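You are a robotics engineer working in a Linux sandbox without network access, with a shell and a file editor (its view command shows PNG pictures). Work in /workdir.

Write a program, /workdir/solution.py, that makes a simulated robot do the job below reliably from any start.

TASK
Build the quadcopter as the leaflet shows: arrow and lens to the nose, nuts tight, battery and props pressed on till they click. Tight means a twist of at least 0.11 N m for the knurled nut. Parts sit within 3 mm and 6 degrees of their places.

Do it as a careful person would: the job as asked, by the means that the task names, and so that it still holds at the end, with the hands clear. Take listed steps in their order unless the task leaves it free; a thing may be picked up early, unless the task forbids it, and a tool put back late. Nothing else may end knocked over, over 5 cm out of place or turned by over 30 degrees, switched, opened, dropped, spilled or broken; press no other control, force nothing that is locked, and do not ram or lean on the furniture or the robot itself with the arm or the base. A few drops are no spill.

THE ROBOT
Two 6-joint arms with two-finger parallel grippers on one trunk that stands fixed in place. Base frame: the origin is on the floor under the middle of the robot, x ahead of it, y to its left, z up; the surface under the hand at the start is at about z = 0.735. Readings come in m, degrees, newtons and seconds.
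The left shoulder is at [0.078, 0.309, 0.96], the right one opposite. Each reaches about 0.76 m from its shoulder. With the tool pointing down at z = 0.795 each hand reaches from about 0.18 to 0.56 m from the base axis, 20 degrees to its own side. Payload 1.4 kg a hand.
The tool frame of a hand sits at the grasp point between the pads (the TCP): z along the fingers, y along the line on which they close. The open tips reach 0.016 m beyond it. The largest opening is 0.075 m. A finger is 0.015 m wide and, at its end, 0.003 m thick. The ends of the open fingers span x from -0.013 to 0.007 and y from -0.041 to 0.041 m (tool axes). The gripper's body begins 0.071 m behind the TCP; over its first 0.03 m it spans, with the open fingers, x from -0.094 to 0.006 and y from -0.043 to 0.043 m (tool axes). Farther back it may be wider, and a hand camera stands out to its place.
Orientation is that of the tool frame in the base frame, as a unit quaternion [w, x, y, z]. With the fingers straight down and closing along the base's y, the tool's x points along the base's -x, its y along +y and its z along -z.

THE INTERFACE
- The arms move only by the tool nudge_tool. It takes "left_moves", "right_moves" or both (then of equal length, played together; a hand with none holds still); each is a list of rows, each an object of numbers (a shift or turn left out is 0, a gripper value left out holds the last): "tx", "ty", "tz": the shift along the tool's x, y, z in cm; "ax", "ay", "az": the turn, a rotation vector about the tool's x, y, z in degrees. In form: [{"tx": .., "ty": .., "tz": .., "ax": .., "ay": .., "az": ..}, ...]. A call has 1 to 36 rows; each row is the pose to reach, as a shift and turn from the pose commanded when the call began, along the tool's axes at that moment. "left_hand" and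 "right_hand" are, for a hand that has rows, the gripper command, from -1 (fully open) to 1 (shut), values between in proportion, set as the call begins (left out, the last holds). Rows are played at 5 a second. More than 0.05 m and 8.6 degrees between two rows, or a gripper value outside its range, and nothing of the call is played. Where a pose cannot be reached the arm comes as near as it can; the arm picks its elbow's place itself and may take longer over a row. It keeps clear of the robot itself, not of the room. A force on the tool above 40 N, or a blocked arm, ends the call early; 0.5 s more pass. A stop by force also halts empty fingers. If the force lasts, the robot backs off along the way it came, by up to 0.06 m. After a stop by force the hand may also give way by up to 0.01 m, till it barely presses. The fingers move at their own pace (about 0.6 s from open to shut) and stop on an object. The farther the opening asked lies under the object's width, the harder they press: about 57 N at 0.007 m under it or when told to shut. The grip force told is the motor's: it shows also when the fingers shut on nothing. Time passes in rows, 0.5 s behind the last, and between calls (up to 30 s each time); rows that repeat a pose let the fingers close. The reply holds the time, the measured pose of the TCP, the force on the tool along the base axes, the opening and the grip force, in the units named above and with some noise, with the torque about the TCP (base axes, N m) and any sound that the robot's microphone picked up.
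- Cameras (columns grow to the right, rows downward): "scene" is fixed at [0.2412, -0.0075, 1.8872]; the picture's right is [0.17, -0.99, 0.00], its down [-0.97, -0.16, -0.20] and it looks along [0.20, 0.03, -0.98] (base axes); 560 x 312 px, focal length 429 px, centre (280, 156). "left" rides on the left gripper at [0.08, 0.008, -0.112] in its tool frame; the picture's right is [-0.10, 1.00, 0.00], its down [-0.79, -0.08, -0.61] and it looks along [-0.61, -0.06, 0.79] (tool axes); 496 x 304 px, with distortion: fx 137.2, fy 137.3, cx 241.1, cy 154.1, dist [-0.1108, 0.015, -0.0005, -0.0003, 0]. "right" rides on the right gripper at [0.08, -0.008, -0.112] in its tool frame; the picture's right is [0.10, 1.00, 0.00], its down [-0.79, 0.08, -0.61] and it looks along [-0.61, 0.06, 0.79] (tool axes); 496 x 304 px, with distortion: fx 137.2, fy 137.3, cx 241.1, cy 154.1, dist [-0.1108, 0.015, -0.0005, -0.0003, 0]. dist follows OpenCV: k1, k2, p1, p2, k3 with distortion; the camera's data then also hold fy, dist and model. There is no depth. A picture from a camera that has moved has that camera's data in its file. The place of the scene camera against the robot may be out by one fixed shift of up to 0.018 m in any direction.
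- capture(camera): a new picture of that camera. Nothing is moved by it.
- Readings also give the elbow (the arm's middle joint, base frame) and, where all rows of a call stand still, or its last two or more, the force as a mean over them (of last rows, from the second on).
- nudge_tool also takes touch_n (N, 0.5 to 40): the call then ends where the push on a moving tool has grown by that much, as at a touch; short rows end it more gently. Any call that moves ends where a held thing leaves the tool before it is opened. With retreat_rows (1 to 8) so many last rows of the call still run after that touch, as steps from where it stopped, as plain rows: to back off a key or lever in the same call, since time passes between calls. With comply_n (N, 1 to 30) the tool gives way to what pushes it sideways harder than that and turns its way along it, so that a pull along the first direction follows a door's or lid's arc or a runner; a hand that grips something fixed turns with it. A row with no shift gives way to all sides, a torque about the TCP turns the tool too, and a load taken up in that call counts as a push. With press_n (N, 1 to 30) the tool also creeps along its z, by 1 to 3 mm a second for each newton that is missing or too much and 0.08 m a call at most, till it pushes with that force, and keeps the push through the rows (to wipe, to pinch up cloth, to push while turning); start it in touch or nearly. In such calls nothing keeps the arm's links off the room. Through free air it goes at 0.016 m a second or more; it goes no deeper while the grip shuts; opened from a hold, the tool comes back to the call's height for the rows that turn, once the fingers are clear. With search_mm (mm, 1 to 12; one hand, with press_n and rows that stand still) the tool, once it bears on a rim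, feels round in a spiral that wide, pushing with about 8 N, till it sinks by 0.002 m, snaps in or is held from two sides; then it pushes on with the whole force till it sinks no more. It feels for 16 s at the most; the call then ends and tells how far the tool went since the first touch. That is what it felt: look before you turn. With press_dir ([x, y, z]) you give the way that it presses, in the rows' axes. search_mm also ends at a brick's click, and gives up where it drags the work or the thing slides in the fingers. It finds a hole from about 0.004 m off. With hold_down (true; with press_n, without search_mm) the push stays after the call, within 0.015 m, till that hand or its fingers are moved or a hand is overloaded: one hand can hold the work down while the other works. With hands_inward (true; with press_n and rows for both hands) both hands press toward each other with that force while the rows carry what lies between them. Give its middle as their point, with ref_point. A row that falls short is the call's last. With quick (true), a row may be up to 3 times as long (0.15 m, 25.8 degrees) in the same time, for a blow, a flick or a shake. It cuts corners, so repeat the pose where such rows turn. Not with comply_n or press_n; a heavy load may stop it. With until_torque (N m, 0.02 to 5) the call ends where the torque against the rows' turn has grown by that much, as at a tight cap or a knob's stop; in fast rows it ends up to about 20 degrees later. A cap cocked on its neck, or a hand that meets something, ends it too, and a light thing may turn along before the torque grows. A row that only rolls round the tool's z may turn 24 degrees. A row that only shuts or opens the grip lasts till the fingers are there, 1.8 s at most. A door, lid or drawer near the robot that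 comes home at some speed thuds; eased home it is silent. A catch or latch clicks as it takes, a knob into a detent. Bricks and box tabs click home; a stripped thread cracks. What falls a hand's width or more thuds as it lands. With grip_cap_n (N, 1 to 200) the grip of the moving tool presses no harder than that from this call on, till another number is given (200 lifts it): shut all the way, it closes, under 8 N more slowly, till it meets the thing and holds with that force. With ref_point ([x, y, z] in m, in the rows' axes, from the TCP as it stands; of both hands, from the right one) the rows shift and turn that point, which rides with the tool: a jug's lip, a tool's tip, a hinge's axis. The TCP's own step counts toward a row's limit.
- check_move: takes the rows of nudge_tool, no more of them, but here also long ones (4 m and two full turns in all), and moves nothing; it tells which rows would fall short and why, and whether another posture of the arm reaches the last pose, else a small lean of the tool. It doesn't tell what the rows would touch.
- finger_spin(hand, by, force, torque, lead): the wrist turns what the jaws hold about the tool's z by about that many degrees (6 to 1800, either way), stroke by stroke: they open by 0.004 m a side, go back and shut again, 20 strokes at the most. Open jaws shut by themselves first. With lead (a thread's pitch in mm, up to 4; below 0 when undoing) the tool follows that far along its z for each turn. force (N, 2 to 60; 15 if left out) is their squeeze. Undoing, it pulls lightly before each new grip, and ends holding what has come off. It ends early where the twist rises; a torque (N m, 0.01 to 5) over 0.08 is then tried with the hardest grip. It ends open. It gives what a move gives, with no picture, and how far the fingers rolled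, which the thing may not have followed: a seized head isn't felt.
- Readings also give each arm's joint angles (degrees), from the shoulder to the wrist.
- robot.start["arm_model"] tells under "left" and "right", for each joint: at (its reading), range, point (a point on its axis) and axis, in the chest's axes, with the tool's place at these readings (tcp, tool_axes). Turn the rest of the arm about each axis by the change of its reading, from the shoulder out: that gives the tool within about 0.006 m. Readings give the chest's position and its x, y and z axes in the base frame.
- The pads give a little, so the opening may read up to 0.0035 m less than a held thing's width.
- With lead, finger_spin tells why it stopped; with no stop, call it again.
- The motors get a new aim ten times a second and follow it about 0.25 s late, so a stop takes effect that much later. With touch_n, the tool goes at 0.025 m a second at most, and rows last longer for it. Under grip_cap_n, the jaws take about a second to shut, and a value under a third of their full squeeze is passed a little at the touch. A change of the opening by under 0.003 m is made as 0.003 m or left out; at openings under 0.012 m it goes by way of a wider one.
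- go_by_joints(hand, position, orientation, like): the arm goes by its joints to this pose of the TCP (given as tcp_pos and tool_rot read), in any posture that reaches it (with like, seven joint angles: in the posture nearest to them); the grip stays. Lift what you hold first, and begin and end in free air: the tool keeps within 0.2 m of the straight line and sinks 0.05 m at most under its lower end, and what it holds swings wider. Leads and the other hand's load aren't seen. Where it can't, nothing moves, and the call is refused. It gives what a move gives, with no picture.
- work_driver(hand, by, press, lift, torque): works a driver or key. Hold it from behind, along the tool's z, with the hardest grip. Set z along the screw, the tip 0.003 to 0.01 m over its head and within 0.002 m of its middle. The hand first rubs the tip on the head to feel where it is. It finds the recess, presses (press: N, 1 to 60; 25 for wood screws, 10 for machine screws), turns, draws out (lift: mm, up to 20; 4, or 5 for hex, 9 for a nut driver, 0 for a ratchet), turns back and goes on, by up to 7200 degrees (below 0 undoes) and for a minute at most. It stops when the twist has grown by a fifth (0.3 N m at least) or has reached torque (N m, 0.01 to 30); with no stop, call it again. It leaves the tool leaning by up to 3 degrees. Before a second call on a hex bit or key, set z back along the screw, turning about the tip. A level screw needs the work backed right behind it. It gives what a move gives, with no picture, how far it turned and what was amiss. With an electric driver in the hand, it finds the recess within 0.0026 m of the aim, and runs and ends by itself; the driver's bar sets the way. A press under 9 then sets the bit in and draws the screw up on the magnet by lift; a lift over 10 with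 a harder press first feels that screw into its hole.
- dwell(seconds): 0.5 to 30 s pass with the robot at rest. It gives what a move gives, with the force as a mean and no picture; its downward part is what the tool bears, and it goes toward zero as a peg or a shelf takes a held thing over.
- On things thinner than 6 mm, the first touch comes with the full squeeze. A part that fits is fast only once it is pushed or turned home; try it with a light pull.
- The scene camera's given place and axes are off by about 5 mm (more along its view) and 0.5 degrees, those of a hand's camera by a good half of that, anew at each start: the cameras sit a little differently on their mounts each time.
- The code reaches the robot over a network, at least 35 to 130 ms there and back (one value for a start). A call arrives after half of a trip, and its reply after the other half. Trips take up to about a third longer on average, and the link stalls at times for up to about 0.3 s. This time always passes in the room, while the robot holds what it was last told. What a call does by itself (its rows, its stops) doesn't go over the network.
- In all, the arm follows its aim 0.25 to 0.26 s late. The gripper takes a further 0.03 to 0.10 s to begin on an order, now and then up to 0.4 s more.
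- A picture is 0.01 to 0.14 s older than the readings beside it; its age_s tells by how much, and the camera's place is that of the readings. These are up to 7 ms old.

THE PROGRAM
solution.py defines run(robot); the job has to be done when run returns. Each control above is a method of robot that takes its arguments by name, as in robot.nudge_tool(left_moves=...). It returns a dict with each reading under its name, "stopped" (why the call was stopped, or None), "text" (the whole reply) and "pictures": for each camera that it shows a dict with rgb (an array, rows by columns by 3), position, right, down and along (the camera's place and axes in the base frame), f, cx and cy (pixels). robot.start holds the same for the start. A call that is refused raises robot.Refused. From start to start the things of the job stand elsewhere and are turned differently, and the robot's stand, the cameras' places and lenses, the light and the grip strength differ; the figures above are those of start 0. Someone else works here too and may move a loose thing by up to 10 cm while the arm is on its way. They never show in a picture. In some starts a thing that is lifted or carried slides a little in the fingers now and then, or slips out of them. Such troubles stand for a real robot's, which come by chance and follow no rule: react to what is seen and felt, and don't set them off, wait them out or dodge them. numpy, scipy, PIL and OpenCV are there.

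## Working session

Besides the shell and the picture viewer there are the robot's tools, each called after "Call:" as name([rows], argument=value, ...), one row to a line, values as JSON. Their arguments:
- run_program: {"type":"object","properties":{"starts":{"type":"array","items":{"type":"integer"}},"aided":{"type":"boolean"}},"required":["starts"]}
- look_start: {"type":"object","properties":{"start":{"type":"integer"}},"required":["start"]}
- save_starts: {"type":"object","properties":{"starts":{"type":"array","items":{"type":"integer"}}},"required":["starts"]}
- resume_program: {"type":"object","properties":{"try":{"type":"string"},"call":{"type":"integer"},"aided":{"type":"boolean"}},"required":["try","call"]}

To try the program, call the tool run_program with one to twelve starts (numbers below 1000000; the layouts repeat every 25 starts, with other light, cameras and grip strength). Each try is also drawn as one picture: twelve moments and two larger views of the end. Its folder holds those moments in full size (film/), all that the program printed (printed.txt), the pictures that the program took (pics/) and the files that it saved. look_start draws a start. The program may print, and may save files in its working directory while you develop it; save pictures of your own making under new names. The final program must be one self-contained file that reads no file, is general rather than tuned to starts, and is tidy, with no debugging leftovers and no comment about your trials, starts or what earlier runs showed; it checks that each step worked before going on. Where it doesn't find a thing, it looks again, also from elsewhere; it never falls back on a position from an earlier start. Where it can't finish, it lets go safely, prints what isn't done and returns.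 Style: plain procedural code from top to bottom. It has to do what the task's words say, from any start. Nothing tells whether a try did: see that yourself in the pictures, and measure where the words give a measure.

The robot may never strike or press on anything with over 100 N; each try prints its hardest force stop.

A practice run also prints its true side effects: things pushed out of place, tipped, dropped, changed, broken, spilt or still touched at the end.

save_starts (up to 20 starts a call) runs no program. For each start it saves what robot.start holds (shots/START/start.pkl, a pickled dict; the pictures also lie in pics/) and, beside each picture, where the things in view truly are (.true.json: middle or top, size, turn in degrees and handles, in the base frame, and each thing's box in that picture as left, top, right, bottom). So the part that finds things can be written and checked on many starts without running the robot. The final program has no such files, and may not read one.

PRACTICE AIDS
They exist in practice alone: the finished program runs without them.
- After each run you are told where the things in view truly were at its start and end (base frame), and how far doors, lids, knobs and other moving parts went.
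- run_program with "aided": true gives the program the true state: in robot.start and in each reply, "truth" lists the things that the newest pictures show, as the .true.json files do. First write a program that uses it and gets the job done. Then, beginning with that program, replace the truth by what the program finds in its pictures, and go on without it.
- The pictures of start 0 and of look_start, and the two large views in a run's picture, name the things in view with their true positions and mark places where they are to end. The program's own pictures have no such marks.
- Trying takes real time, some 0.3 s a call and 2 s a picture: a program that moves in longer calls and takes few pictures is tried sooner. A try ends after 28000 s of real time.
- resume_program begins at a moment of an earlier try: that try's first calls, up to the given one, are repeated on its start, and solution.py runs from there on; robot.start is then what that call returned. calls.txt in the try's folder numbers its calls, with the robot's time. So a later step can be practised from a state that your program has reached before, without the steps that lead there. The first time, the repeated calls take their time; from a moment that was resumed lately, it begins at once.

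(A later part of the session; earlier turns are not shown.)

```bash
cd /workdir && ls && wc -l src/* && cat mk.sh && cat exp/n1.py
```

```text
MS.pkl
__pycache__
ba.py
ba28.pkl
ba28.py
baf.py
base.py
calib.py
ck
dev.py
dim.json
dim_new.json
dims.py
dry.py
ed.py
ex1.py
ex2.py
ex3.py
exp
found0.pkl
found1.pkl
found10.pkl
found11.pkl
found12.pkl
found2.pkl
found21.pkl
found3.pkl
found4.pkl
found5.pkl
found6.pkl
found7.pkl
found8.pkl
found9.pkl
gridloc.py
kin.py
leads.pkl
look.py
mk.sh
o0.txt
o1.txt
pics
plot.py
poses28.pkl
runs
shots
solution.py
src
start0
survey28.pkl
t.py
t2.py
td.py
tp.py
tr.py
trace.pkl
up.py
v
   75 src/a_math.py
   95 src/b_solid.py
  102 src/c_parts.py
  110 src/d_cam.py
   73 src/e_arm.py
  169 src/f_belief.py
  167 src/g_see.py
  123 src/h_room.py
  170 src/i_move.py
  177 src/j_find.py
  135 src/k_spot.py
  202 src/l_plan.py
  280 src/m_skill.py
 1878 total
#!/bin/sh
cd /workdir; cat src/*.py $1 exp/harness.py > solution.py; python3 -m py_compile solution.py
def nut_grasp(tilt,z=7.5):
    R=turn(1,-tilt)@DOWN;p=-R@PAD;tips=carry(pose(p,R),TIP_CORNERS)
    p[2]+=max(0,-.0055-tips[:,2].min())
    return shifted(pose(p,R),z*MM*UP)
def run(robot):
    resumed(robot)
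    name=min((n for n in THINGS if n.startswith('nut')),key=lambda n:np.linalg.norm(THINGS[n]['T'][:2,3]-[-.07,-.17]))
    thing=THINGS[name]
    for i in range(5):
        move=plan(name);print('PLAN',name,move['hand'],move['seat'],move['steps'],180-lean(move['to']@move['grasp']))
        if not take(name,move):
            if not thing['known']: find_again(name)
            continue
        if move['seat'] is not None: break
        set_down(name,move['to'])
    hand=move['hand'];goal=move['to'];top=shifted(goal,.0095*UP)
    hover_over(name,top);look(hand);mark('hover')
    for k in range(3):
        aim_at(name,top)
        for f in (.3,.8):
            turn_shoulder(hand,-height_over(name,top)-.005,f);print('dipped',twist_between(top,place_of(name))*TW,felt_force(hand))
        v=look(hand)
        if k<2: turn_shoulder(hand,.005-height_over(name,top),.1)
    mark('dipped')
    def truth():
        v=robot.capture(camera=hand)
        return [(t['centre'],t['yaw'],t['tilt']) for t in v.get('truth',[]) if 'nut' in t['name'] and t['centre'][2]>.78]
    def swing(T0,a0,a1,dz=0):
        return [readings_for(hand,shifted(goal@pose(R=turn(2,a))@T0,dz*UP)) for a in np.linspace(a0,a1,2+int(abs(a1-a0)/7))[1:]]
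    G=inverse(thing['T']);h=height_over(name,goal)
    a=np.arange(-200,200,5.);q=readings_for(hand,shifted(goal@pose(R=turn(2,a))@G,h*UP));ok=spare(q)>5
    i=j=40
    while i>0 and ok[i-1]: i-=1
    while j<79 and ok[j+1]: j+=1
    lo,hi=a[i],a[j];print('range',lo,hi,truth())
    at=0;total=0
    for k in range(16):
        follow(hand,[ARMS[hand]['q']]*3+swing(G,at,lo,h-.003),**{hand+'_hand':1},grip_cap_n=15);total+=at-lo
        r=WORLD['reading'];h=height_over(name,goal);e=twist_between(goal@pose(R=turn(2,lo)),place_of(name))*TW
        print('stroke',k,total,e,felt_force(hand),r[hand+'_ft_torque'],ARMS[hand]['opening']/MM,truth())
        if not is_held(name): break
        set_jaws(hand,.024)
        follow(hand,swing(G,lo,hi,h));at=hi
    mark('end')
```

```bash
cd /workdir && cat src/a_math.py src/b_solid.py src/c_parts.py src/d_cam.py src/e_arm.py
```

```text
import copy

import cv2
import numpy as np
from scipy import fft
from scipy.optimize import linprog
from scipy.spatial.transform import Rotation

# ---------------------------------------------------------------- poses

MM = 0.001
UP = np.array([0.0, 0.0, 1.0])


def unit(v):
    v = np.asarray(v, float)
    return v / (np.linalg.norm(v, axis=-1, keepdims=True) + 1e-12)


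def turn(axis, degrees):
    """Rotation matrices about a coordinate axis (0, 1 or 2)."""
    a = np.radians(np.asarray(degrees, float))
    R = np.zeros(a.shape + (3, 3))
    i, j = (axis + 1) % 3, (axis + 2) % 3
    R[..., axis, axis] = 1
    R[..., i, i] = R[..., j, j] = np.cos(a)
    R[..., j, i] = np.sin(a)
    R[..., i, j] = -np.sin(a)
    return R


def pose(p=(0, 0, 0), R=np.eye(3)):
    p, R = np.asarray(p, float), np.asarray(R, float)
    T = np.zeros(np.broadcast_shapes(p.shape[:-1], R.shape[:-2]) + (4, 4))
    T[..., :3, :3], T[..., :3, 3], T[..., 3, 3] = R, p, 1
    return T


def inverse(T):
    R = np.swapaxes(T[..., :3, :3], -1, -2)
    return pose(-(R @ T[..., :3, 3:])[..., 0], R)


def carry(T, points):
    """Points (n, 3) moved by one pose or by a stack of poses."""
    return points @ np.swapaxes(T[..., :3, :3], -1, -2) + T[..., None, :3, 3]


def shifted(T, step):
    return pose(T[..., :3, 3] + step, T[..., :3, :3])


def nudged(T, twist):
    """T shifted and turned about its own origin, both in the outer axes."""
    return pose(T[:3, 3] + twist[:3], Rotation.from_rotvec(twist[3:]).as_matrix() @ T[:3, :3])


def twist_between(A, B):
    return np.r_[B[:3, 3] - A[:3, 3], Rotation.from_matrix(B[:3, :3] @ A[:3, :3].T).as_rotvec()]


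def gap_between(A, B):
    """Distance in mm and angle in degrees."""
    twist = twist_between(A, B)
    return np.linalg.norm(twist[:3]) / MM, np.degrees(np.linalg.norm(twist[3:]))


def heading(v):
    return np.degrees(np.arctan2(v[..., 1], v[..., 0]))


def lean(T):
    return np.degrees(np.arccos(np.clip(T[..., 2, 2], -1, 1)))


# ---------------------------------------------------------------- shapes made of convex solids

COLOURS = {
    'mat': (1, 1, 1), 'wood': (1.15, .94, .65), 'cork': (1.15, .81, .48), 'dark': (.3, .3, .3), 'grey': (.5, .5, .5),
    'silver': (.9, .9, .9), 'white': (1.15, 1.15, 1.15), 'purple': (.36, .2, .5), 'red': (1.05, .3, .25),
    'blue': (.3, .5, .9), 'yellow': (.8, .62, .15), 'brass': (.65, .5, .17), 'teal': (.22, .52, .5),
    'green': (.23, .48, .21), 'orange': (1.25, .65, .24), 'hand': (.3, .3, .3), 'none': (1, 1, 1)}
COLOUR_ID = {name: i for i, name in enumerate(COLOURS)}
PALETTE = np.array(list(COLOURS.values()), float)


def loft(colour, low, z0, high, z1, at=np.eye(4)):
    """A convex solid between two outlines (mm, anticlockwise)."""
    low, high = np.array(low, float), np.array(high, float)
    points = np.r_[np.c_[low, np.full(len(low), z0)], np.c_[high, np.full(len(high), z1)]]
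    return colour, carry(at, points) * MM


def slab(colour, outline, z0, z1, at=np.eye(4)):
    return loft(colour, outline, z0, outline, z1, at)


def oblong(x0, x1, y0, y1):
    return [(x0, y0), (x1, y0), (x1, y1), (x0, y1)]


def mirrored(half):
    """An outline from its half at positive y, given with x rising."""
    return [(x, -y) for x, y in half] + [(x, y) for x, y in half[::-1]]


def ring(x, y, r, n=16):
    a = np.arange(n) * 2 * np.pi / n
    r = r / np.cos(np.pi / n) ** (2 / 3)
    return np.c_[x + r * np.cos(a), y + r * np.sin(a)]


def rod(colour, x, y, r, z0, z1, top=None, at=np.eye(4)):
    n = 16 if r > 3 else 8
    return loft(colour, ring(x, y, r, n), z0, ring(x, y, top or r, n), z1, at)


def make_shape(solids):
    """Corner points, face planes and edges of a list of solids."""
    planes = np.zeros((len(solids), 18, 4))
    planes[..., 3] = -1
    edges, spans, count = [], [], 0
    for s, (_, v) in enumerate(solids):
        n = len(v) // 2
        for f, face in enumerate([[i, (i + 1) % n, n + (i + 1) % n, n + i] for i in range(n)]
                                 + [list(range(n)), list(range(n, 2 * n))]):
            centre = v[face].mean(0)
            normal = unit(np.cross(v[face] - centre, np.roll(v[face], -1, 0) - centre).sum(0) * 1e6)
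            normal *= np.sign(normal @ (centre - v.mean(0)))
            planes[s, f] = np.r_[normal, -normal @ centre]
        for i in range(n):
            j = (i + 1) % n
            edges += [(count + a, count + b, s, f, g) for a, b, f, g in
                      ((i, j, i, n), (n + i, n + j, i, n + 1), (j, n + j, i, j))]
        spans.append(slice(count, count + 2 * n))
        count += 2 * n
    points = np.concatenate([v for _, v in solids])
    centres = np.array([v.mean(0) for _, v in solids])
    middle = (points.min(0) + points.max(0)) / 2
    return {'points': points, 'planes': planes, 'edges': np.array(edges), 'centres': centres, 'spans': spans,
            'radii': np.array([np.linalg.norm(v - v.mean(0), axis=1).max() for _, v in solids]),
            'colour': np.array([COLOUR_ID[c] for c, _ in solids]),
            'middle': middle, 'radius': np.linalg.norm(points - middle, axis=1).max()}


def cast(scene, origin, rays):
    """For unit rays: distance to the first solid met, its thing's number in the scene, its number and colour."""
    depth = np.full(len(rays), 9.0)
    thing, solid = np.full(len(rays), -1), np.full(len(rays), -1)
    colour = np.full(len(rays), COLOUR_ID['none'])
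    for k, (shape, T) in enumerate(scene):
        o, d = (origin - T[:3, 3]) @ T[:3, :3], rays @ T[:3, :3]
        to = shape['middle'] - o
        near = np.nonzero(to @ to - np.maximum(d @ to, 0) ** 2 < shape['radius'] ** 2)[0]
        to = shape['centres'] - o
        i, s = np.nonzero((to * to).sum(1) - np.maximum(d[near] @ to.T, 0) ** 2 < shape['radii'] ** 2)
        if not len(i):
            continue
        i, planes = near[i], shape['planes']
        height = (planes[..., :3] @ o + planes[..., 3])[s]
        slope = np.einsum('nfk,nk->nf', planes[s, :, :3], d[i]) + 1e-12
        t = -height / slope
        enter, leave = np.where(slope < 0, t, 0).max(1), np.where(slope > 0, t, 9).min(1)
        hit = np.nonzero((enter < leave) & (enter > 0) & (enter < depth[i]))[0]
        hit = hit[np.argsort(-enter[hit])]
        i, s = i[hit], s[hit]
        depth[i], thing[i], solid[i], colour[i] = enter[hit], k, s, shape['colour'][s]
    return depth, thing, solid, colour


# ---------------------------------------------------------------- the kit, measured in mm

QUARTERS = [pose(R=turn(2, a)) for a in (0, 90, 180, 270)]
STUD, POST, MOTOR = 29, 15.25, 95
STUD_TOP, POST_TOP, SHAFT_TOP = 49.5, 30.5, 34
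ARM_LENGTH, HOLE_PITCH = 93.35, 19.43


def bevelled(colour, x, y, height, c):
    wide = mirrored([(-x, y - c), (c - x, y), (x - c, y), (x, y - c)])
    narrow = mirrored([(c - x, y - c - .01), (c - x + .01, y - c), (x - c - .01, y - c), (x - c, y - c - .01)])
    return [loft(colour, narrow, 0, wide, c), slab(colour, wide, c, height - c),
            loft(colour, wide, height - c, narrow, height)]


def board_solids():
    """The project board; its frame has the origin under the quadcopter's middle, x to the tail and z up."""
    solids = [slab('mat', oblong(-213.3, 173.3, -448, 448), -1, 0),
              slab('wood', oblong(-213.3, 173.3, -448, 448), -12, -1)]
    solids += [rod('cork', MOTOR, MOTOR, 12.5, 0, 3, at=Q) for Q in QUARTERS]
    return solids + [slab('dark', oblong(x - 20, x + 20, 180, 220), 0, 5.5) for x in (-45, 40)]


def frame_solids():
    mast = pose((58.4, 0, 10.4), turn(1, 28))
    solids = [slab('dark', mirrored([(-44, 20), (-37, 37), (37, 37), (44, 18)]), 0, 3),
              slab('dark', mirrored([(43.99, 18), (67, 11.7)]), 0, 3),
              slab('dark', mirrored([(-77, 11), (-70, 17), (-43.99, 20)]), 0, 3),
              slab('purple', oblong(53, 63.8, -6.7, 6.7), 3, 10.4),
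              rod('dark', 0, 0, 1.5, 0, 31.7, at=mast), rod('red', 0, 0, 5.6, 31.7, 48.2, at=mast)]
    solids += [slab('grey', oblong(*tab), 0, 4.5) for tab in
               ((-15, 15, 37.6, 47.4), (-15, 15, -47.4, -37.6), (67.5, 76.7, -12, 12), (-86.7, -77.5, -12, 12))]
    for Q in QUARTERS:
        solids += [slab('purple', oblong(10.7, 12.8, -12.8, 12.8), 3, 9.3, pose((-59, 0, 0)) @ Q),
                   rod('silver', STUD, STUD, 2.4, 3, STUD_TOP, at=Q), rod('silver', POST, POST, 1.5, 3, POST_TOP, at=Q)]
    return solids


def arm_solids():
    return [slab('dark', mirrored([(-28.6, 5), (-25, 8), (71.6, 8)]), 0, 5),
            slab('dark', mirrored([(71.59, 8), (86.7, 14), (ARM_LENGTH, 14)]), 0, 5),
            rod('dark', ARM_LENGTH, 0, 14, 0, 9.6), rod('purple', ARM_LENGTH, 0, 13.8, 9.6, 23.3),
            rod('silver', ARM_LENGTH, 0, 2.5, 23.3, SHAFT_TOP - 3)]


def clamp_solids():
    solids = [slab('silver', oblong(-23, 23, -23, 23), 0, 3), rod('dark', 0, 0, 3.8, 3, 3.05)]
    for Q in QUARTERS:
        solids += [slab('silver', [(13.5, 22.99), (22.99, 13.5), (35.5, 26), (35.5, 35.5), (26, 35.5)], 0, 3, Q),
                   rod('dark', STUD, STUD, 2.55, 3, 3.05, at=Q), rod('dark', POST, POST, 1.8, 3, 3.05, at=Q)]
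    return solids


def circuit_solids(colour, half):
    return [slab(colour, oblong(-half, half, -half, half), 2.7, 4.5)] + [
        rod('white', POST, POST, 3.5, z0, z1, at=Q) for Q in QUARTERS for z0, z1 in ((0, 2.7), (4.5, 8))]


def deck_solids():
    solids = [slab('dark', mirrored(half), 26, 29) for half in (
        [(-16.01, 22), (16.01, 22)], [(-40, 19), (-36, 36), (-23, 36), (-16, 22)],
        [(16, 22), (23, 36), (36, 36), (44, 16)], [(-70, 13), (-39.99, 19)])]
    solids += [rod('purple', STUD, STUD, 5, 0, 26, at=Q) for Q in QUARTERS]
    for Q in QUARTERS[::2]:
        solids += [slab('purple', oblong(-13.9, 13.9, 16.8, 19), 29, 38, Q),
                   slab('purple', oblong(37, 39.3, -9.6, 9.6), 29, 33.8, Q)]
    return solids


def prop_solids(colour, pitch):
    return [rod('dark', 0, 0, 7.2, 0, 12.5), rod('dark', 0, 0, 7.2, 12.5, 17, 5.9), rod('dark', 0, 0, 5.9, 17, 20, 2.2)
            ] + [slab(colour, ring(0, 0, 1) * [31.3, 6.8], -.6, .6, Q @ pose((31.9, 0, 4.9), turn(0, pitch)))
                 for Q in QUARTERS[::2]]


def finger_solids(opening):
    sections = [(16, -4.5, 5.8, .6, 3.2), (0, -13.5, 7.4, -.6, 4.4), (-20, -24, 10.6, -1.1, 6), (-40, -38, 8, .1, 17.5)]
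    solids = [slab('hand', oblong(-94, 14, -55, 55), -150, -56)]
    for s in (1, -1):
        outlines = [(oblong(x0, x1, *sorted(s * (opening / MM / 2 + y) for y in ys)), z) for z, x0, x1, *ys in sections]
        solids += [loft('dark', *outlines[i + 1], *outlines[i]) for i in range(2)]
        solids += [loft('hand', *outlines[3], *outlines[2]), loft(
            'hand', oblong(-50, 10, *sorted(s * (opening / MM / 2 + y) for y in (0, 29))), -60, *outlines[3])]
    return solids


SHAPES = {kind: make_shape(solids) for kind, solids in {
    'board': board_solids(),
    'table': [slab('wood', oblong(-230, 400, -600, 600), -40, -12)],
    'frame': frame_solids(),
    'arm': arm_solids(),
    'clamp': clamp_solids(),
    'driver': circuit_solids('blue', 22) + [slab('dark', oblong(-10.7, 10.7, -10.7, 10.7), 4.5, 7.1)],
    'camera': bevelled('yellow', 10, 10, 23, 1.5) + [rod('dark', 0, 0, 5.8, 10, 21, at=pose((0, 0, 15), turn(1, -90)))],
    'autopilot': circuit_solids('red', 20.5) + [
        slab('dark', oblong(5.5, 14.3, -5.4, 5.4), 4.5, 6), slab('white', oblong(-2.01, 2.9, -3.1, 3.1), 4.5, 4.6),
        slab('white', mirrored([(-12.4, .05), (-2, 8.3)]), 4.5, 4.6)],
    'deck': deck_solids(),
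    'nut': [rod('brass', 0, 0, 8.25, 0, 11), rod('brass', 0, 0, 8.25, 11, 12, 7.25), rod('dark', 0, 0, 2.6, 12, 12.05)],
    'battery': bevelled('teal', 36, 16, 28, 3),
    'green prop': prop_solids('green', -17.7),
    'orange prop': prop_solids('orange', 17.7)}.items()}
# ---------------------------------------------------------------- pictures

def make_view(picture):
    axes = np.array([picture['right'], picture['down'], picture['along']], float).T
    return {'T': pose(picture['position'], Rotation.from_matrix(axes).as_matrix()),
            'f': np.array([picture['f'], picture.get('fy', picture['f'])]),
            'c': np.array([picture['cx'], picture['cy']]),
            'dist': np.array(picture.get('dist', [0] * 5), float),
            'image': np.asarray(picture['rgb'], np.float32) / 180}


def project(view, points):
    """Pixel places of points; those behind the camera land far outside."""
    X = (points - view['T'][:3, 3]) @ view['T'][:3, :3]
    z = np.maximum(X[..., 2], 0.2 * np.hypot(X[..., 0], X[..., 1]) + 1e-9)
    x, y = X[..., 0] / z, X[..., 1] / z
    k1, k2, p1, p2, k3 = view['dist']
    r = x * x + y * y
    g = 1 + r * (k1 + r * (k2 + r * k3))
    return np.stack([x * g + 2 * p1 * x * y + p2 * (r + 2 * x * x),
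                     y * g + p1 * (r + 2 * y * y) + 2 * p2 * x * y], -1) * view['f'] + view['c']


def rays_through(view, pixels):
    K = np.array([[view['f'][0], 0, view['c'][0]], [0, view['f'][1], view['c'][1]], [0, 0, 1]])
    flat = cv2.undistortPointsIter(np.asarray(pixels, float).reshape(-1, 1, 2), K, view['dist'], None, None,
                                   (cv2.TERM_CRITERIA_COUNT, 25, 0))[:, 0]
    return unit(np.c_[flat, np.ones(len(flat))]) @ view['T'][:3, :3].T


def in_picture(view, pixels, border=2):
    rows, columns = view['image'].shape[:2]
    return ((pixels >= border) & (pixels <= np.array([columns, rows]) - 1 - border)).all(-1)


def sample(image, pixels):
    """Values of an image at pixel places of shape (n, m, 2)."""
    pixels = pixels.astype(np.float32)
    return cv2.remap(image, pixels[..., 0], pixels[..., 1], cv2.INTER_LINEAR, borderMode=cv2.BORDER_REPLICATE)


def pixel_slopes(view, points, normals):
    """How far the pictured points move along the normals for each metre along x, y and z."""
    steps = project(view, points[:, None] + np.r_[np.zeros((1, 3)), np.eye(3) * 1e-5])
    return np.einsum('nkp,np->nk', steps[:, 1:] - steps[:, :1], normals) / 1e-5


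def outline_samples(view, scene, wanted):
    """Points on the visible outlines of the wanted things, with the colours on both sides."""
    eye, found = view['T'][:3, 3], []
    for k in wanted:
        shape, T = scene[k]
        a, b, s, f, g = shape['edges'].T
        o = (eye - T[:3, 3]) @ T[:3, :3]
        facing = shape['planes'][..., :3] @ o + shape['planes'][..., 3] > 0
        edge = np.nonzero(facing[s, f] != facing[s, g])[0]
        A, B = shape['points'][a[edge]], shape['points'][b[edge]]
        length = np.linalg.norm(B - A, axis=1)
        closest = A + (B - A) * np.clip(((o - A) * (B - A)).sum(1) / (length ** 2 + 1e-12), 0, 1)[:, None]
        count = np.ceil(length / np.linalg.norm(closest - o, axis=1) * view['f'][0] / 2).clip(1, 250).astype(int)
        i = np.repeat(np.arange(len(edge)), count)
        t = (np.arange(len(i)) - np.repeat(np.cumsum(count) - count, count) + 0.5) / count[i]
        local, step = A[i] + (B - A)[i] * t[:, None], (B - A)[i] / count[i, None]
        found.append(np.c_[np.full(len(i), k), s[edge][i], edge[i], t, local, carry(T, local), step @ T[:3, :3].T])
    found = np.concatenate(found)
    found = found[in_picture(view, project(view, found[:, 7:10]), 3)]
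    if not len(found):
        return None
    thing, solid, world = found[:, 0].astype(int), found[:, 1].astype(int), found[:, 7:10]
    pixel = project(view, world)
    along = (project(view, world + found[:, 10:] * 0.01) - pixel) * 100
    normal = unit(along)[:, ::-1] * [-1, 1]
    rays = rays_through(view, np.r_[pixel + 0.15 * normal, pixel - 0.15 * normal])
    depth, met, met_solid, colour = (v.reshape(2, -1) for v in cast(scene, eye, rays))
    own = (met == thing) & (met_solid == solid)
    inner, n = own[1].astype(int), np.arange(len(thing))
    normal *= (2 * inner - 1)[:, None]
    inside, outside = colour[inner, n], colour[1 - inner, n]
    keep = (own[0] != own[1]) & (inside != outside)
    for c in ('hand', 'none'):
        keep &= (outside != COLOUR_ID[c]) & (inside != COLOUR_ID[c])
    samples = {'thing': thing, 'solid': solid, 'edge': found[:, 2].astype(int), 't': found[:, 3],
               'local': found[:, 4:7], 'world': world, 'pixel': pixel, 'normal': normal, 'inside': inside,
               'outside': outside, 'weight': np.minimum(np.linalg.norm(along, axis=1) / 2, 1)}
    return {key: value[keep] for key, value in samples.items()} if keep.any() else None


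def find_edges(view, samples, reach):
    """The three best edges across each outline sample: their offsets in pixels and their merits."""
    offsets = np.arange(-reach - 2, reach + 2.1, 0.5)
    normal = samples['normal']
    line = samples['pixel'][:, None] + normal[:, None] * offsets[:, None]
    side = normal[:, None, ::-1] * [-0.8, 0.8]
    profile = sum(sample(view['image'], line + k * side) for k in (-1, 0, 1)) / 3
    a, b = PALETTE[samples['inside']], PALETTE[samples['outside']]
    contrast = b - a
    contrast -= 0.6 * contrast.mean(1, keepdims=True)
    unsure = np.isin(samples['inside'], COLOUR_ID['silver']) | np.isin(samples['outside'], COLOUR_ID['silver'])
    unsure &= np.ptp(contrast, axis=1) < 0.05
    level = np.einsum('nmk,nk->nm', profile, unit(contrast))
    slope = (level[:, 4:] - level[:, :-4]) / 2 + level[:, 3:-1] - level[:, 1:-3]
    slope[unsure] = abs(slope[unsure])
    before, middle, after = slope[:, 1:-3], slope[:, 2:-2], slope[:, 3:-1]
    fine = np.clip((before - after) / np.minimum(before - 2 * middle + after, -1e-6), -1, 1) / 4
    merit = middle ** 2 / (middle ** 2 + 0.2 ** 2) * ((middle >= before) & (middle > after) & (middle > 0.05))
    merit *= in_picture(view, line[:, 4:-4], 2)
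    best = np.argsort(-merit, axis=1)[:, :3]
    return np.take_along_axis(offsets[4:-4] + fine, best, 1), np.take_along_axis(merit, best, 1)


# ---------------------------------------------------------------- the arms' geometry

SIDE = {'left': 1, 'right': -1}
JOINTS = [0, 1, 3, 4, 5, 6]
LOWEST = np.array([-100, -60, 29, -85, 18, -116.0])
HIGHEST = np.array([100, 114, 160, 85, 162, 116.0])
UPPER_ARM, FOREARM, ELBOW_STEP, WRIST_LINK = 0.264, 0.245, 0.06, 0.074
WRIST_IN_TOOL = np.array([-0.044, 0, -0.1663])
PAD = np.array([0.6, 0, 9]) * MM
DOWN = np.diag([-1.0, 1, -1])


def shoulder(hand):
    return np.array([0.06, 0.3 * SIDE[hand], 0.96])


def chain(hand, q):
    """For joint angles in degrees: a point on each joint's axis, the axes, and the tool's pose (base frame)."""
    s, q = SIDE[hand], np.moveaxis(np.asarray(q, float), -1, 0)
    R1 = turn(2, -s * q[0])
    R2, R3, R4 = (R1 @ turn(1, a) for a in (q[1], q[1] + q[2] - 90, q[1] + q[2] + q[3] - 180))
    R6 = R4 @ turn(0, s * (q[4] - 90)) @ turn(2, s * q[5]) @ DOWN
    p2 = shoulder(hand) + 0.02 * R1[..., 0]
    p3 = p2 + UPPER_ARM * R2[..., 2]
    p4 = p3 + R3 @ [FOREARM, 0, ELBOW_STEP]
    p5 = p4 - WRIST_LINK * R4[..., 2]
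    points = np.stack([p2 - 0.02 * R1[..., 0], p2, p3, p4, p5, p5], -2)
    axes = np.stack([-s * R1[..., 2], R1[..., 1], R1[..., 1], R1[..., 1], s * R4[..., 0], -s * R6[..., 2]], -2)
    return points, axes, pose(p5 - R6 @ WRIST_IN_TOOL, R6)


def tool_at(hand, q):
    return chain(hand, q)[2]


def joint_slopes(hand, q, point=None):
    """How a point of the tool (its TCP if none is given) shifts and turns for each degree of each joint."""
    points, axes, T = chain(hand, q)
    point = T[:3, 3] if point is None else point
    return np.radians(np.c_[np.cross(axes, point - points), axes]).T


def joints_for(hand, T):
    """Joint angles for tool poses; one out of reach gets a stretched elbow."""
    s, R = SIDE[hand], T[..., :3, :3]
    wrist = T[..., :3, 3] + R @ WRIST_IN_TOOL - shoulder(hand)
    swing = heading(wrist)
    R = turn(2, -swing) @ R @ DOWN
    pitch = np.arctan2(R[..., 0, 2], R[..., 2, 2])
    pitch -= 2 * np.pi * (pitch > 2)
    side = -np.arcsin(np.clip(R[..., 1, 2], -1, 1))
    roll = np.arctan2(R[..., 1, 0], R[..., 1, 1])
    x = np.hypot(wrist[..., 0], wrist[..., 1]) - 0.02 + WRIST_LINK * np.sin(pitch)
    z = wrist[..., 2] + WRIST_LINK * np.cos(pitch)
    lower = np.hypot(FOREARM, ELBOW_STEP)
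    bend = np.arccos(np.clip((x * x + z * z - UPPER_ARM ** 2 - lower ** 2) / (2 * UPPER_ARM * lower), -1, 1))
    q2 = np.arctan2(x, z) - np.arctan2(lower * np.sin(bend), UPPER_ARM + lower * np.cos(bend))
    q3 = bend + np.arctan2(ELBOW_STEP, FOREARM)
    q4 = pitch - q2 - q3 + np.pi
    return np.degrees(np.stack([-s * np.radians(swing), q2, q3, q4, np.pi / 2 + s * side, s * roll], -1))


def spare(q):
    """The degrees that joint angles keep from their useful limits."""
    return np.minimum(q - LOWEST, HIGHEST - q).min(-1)


def weight_torques(hand, q):
    """About what the links' weight puts on each joint, in N m."""
    points, axes, T = chain(hand, q)
    centres = np.r_[(points[1:4] + points[2:5]) / 2, carry(T, np.array([[-0.044, 0, -0.146], [-0.035, 0, -0.095]]))]
    weights = np.outer([1.47, 0.98, 0.47, 0.4, 0.6], -9.81 * UP)
    return np.array([(np.cross(centres - points[j], weights)[max(j - 1, 0):] @ axes[j]).sum() for j in range(6)])
```

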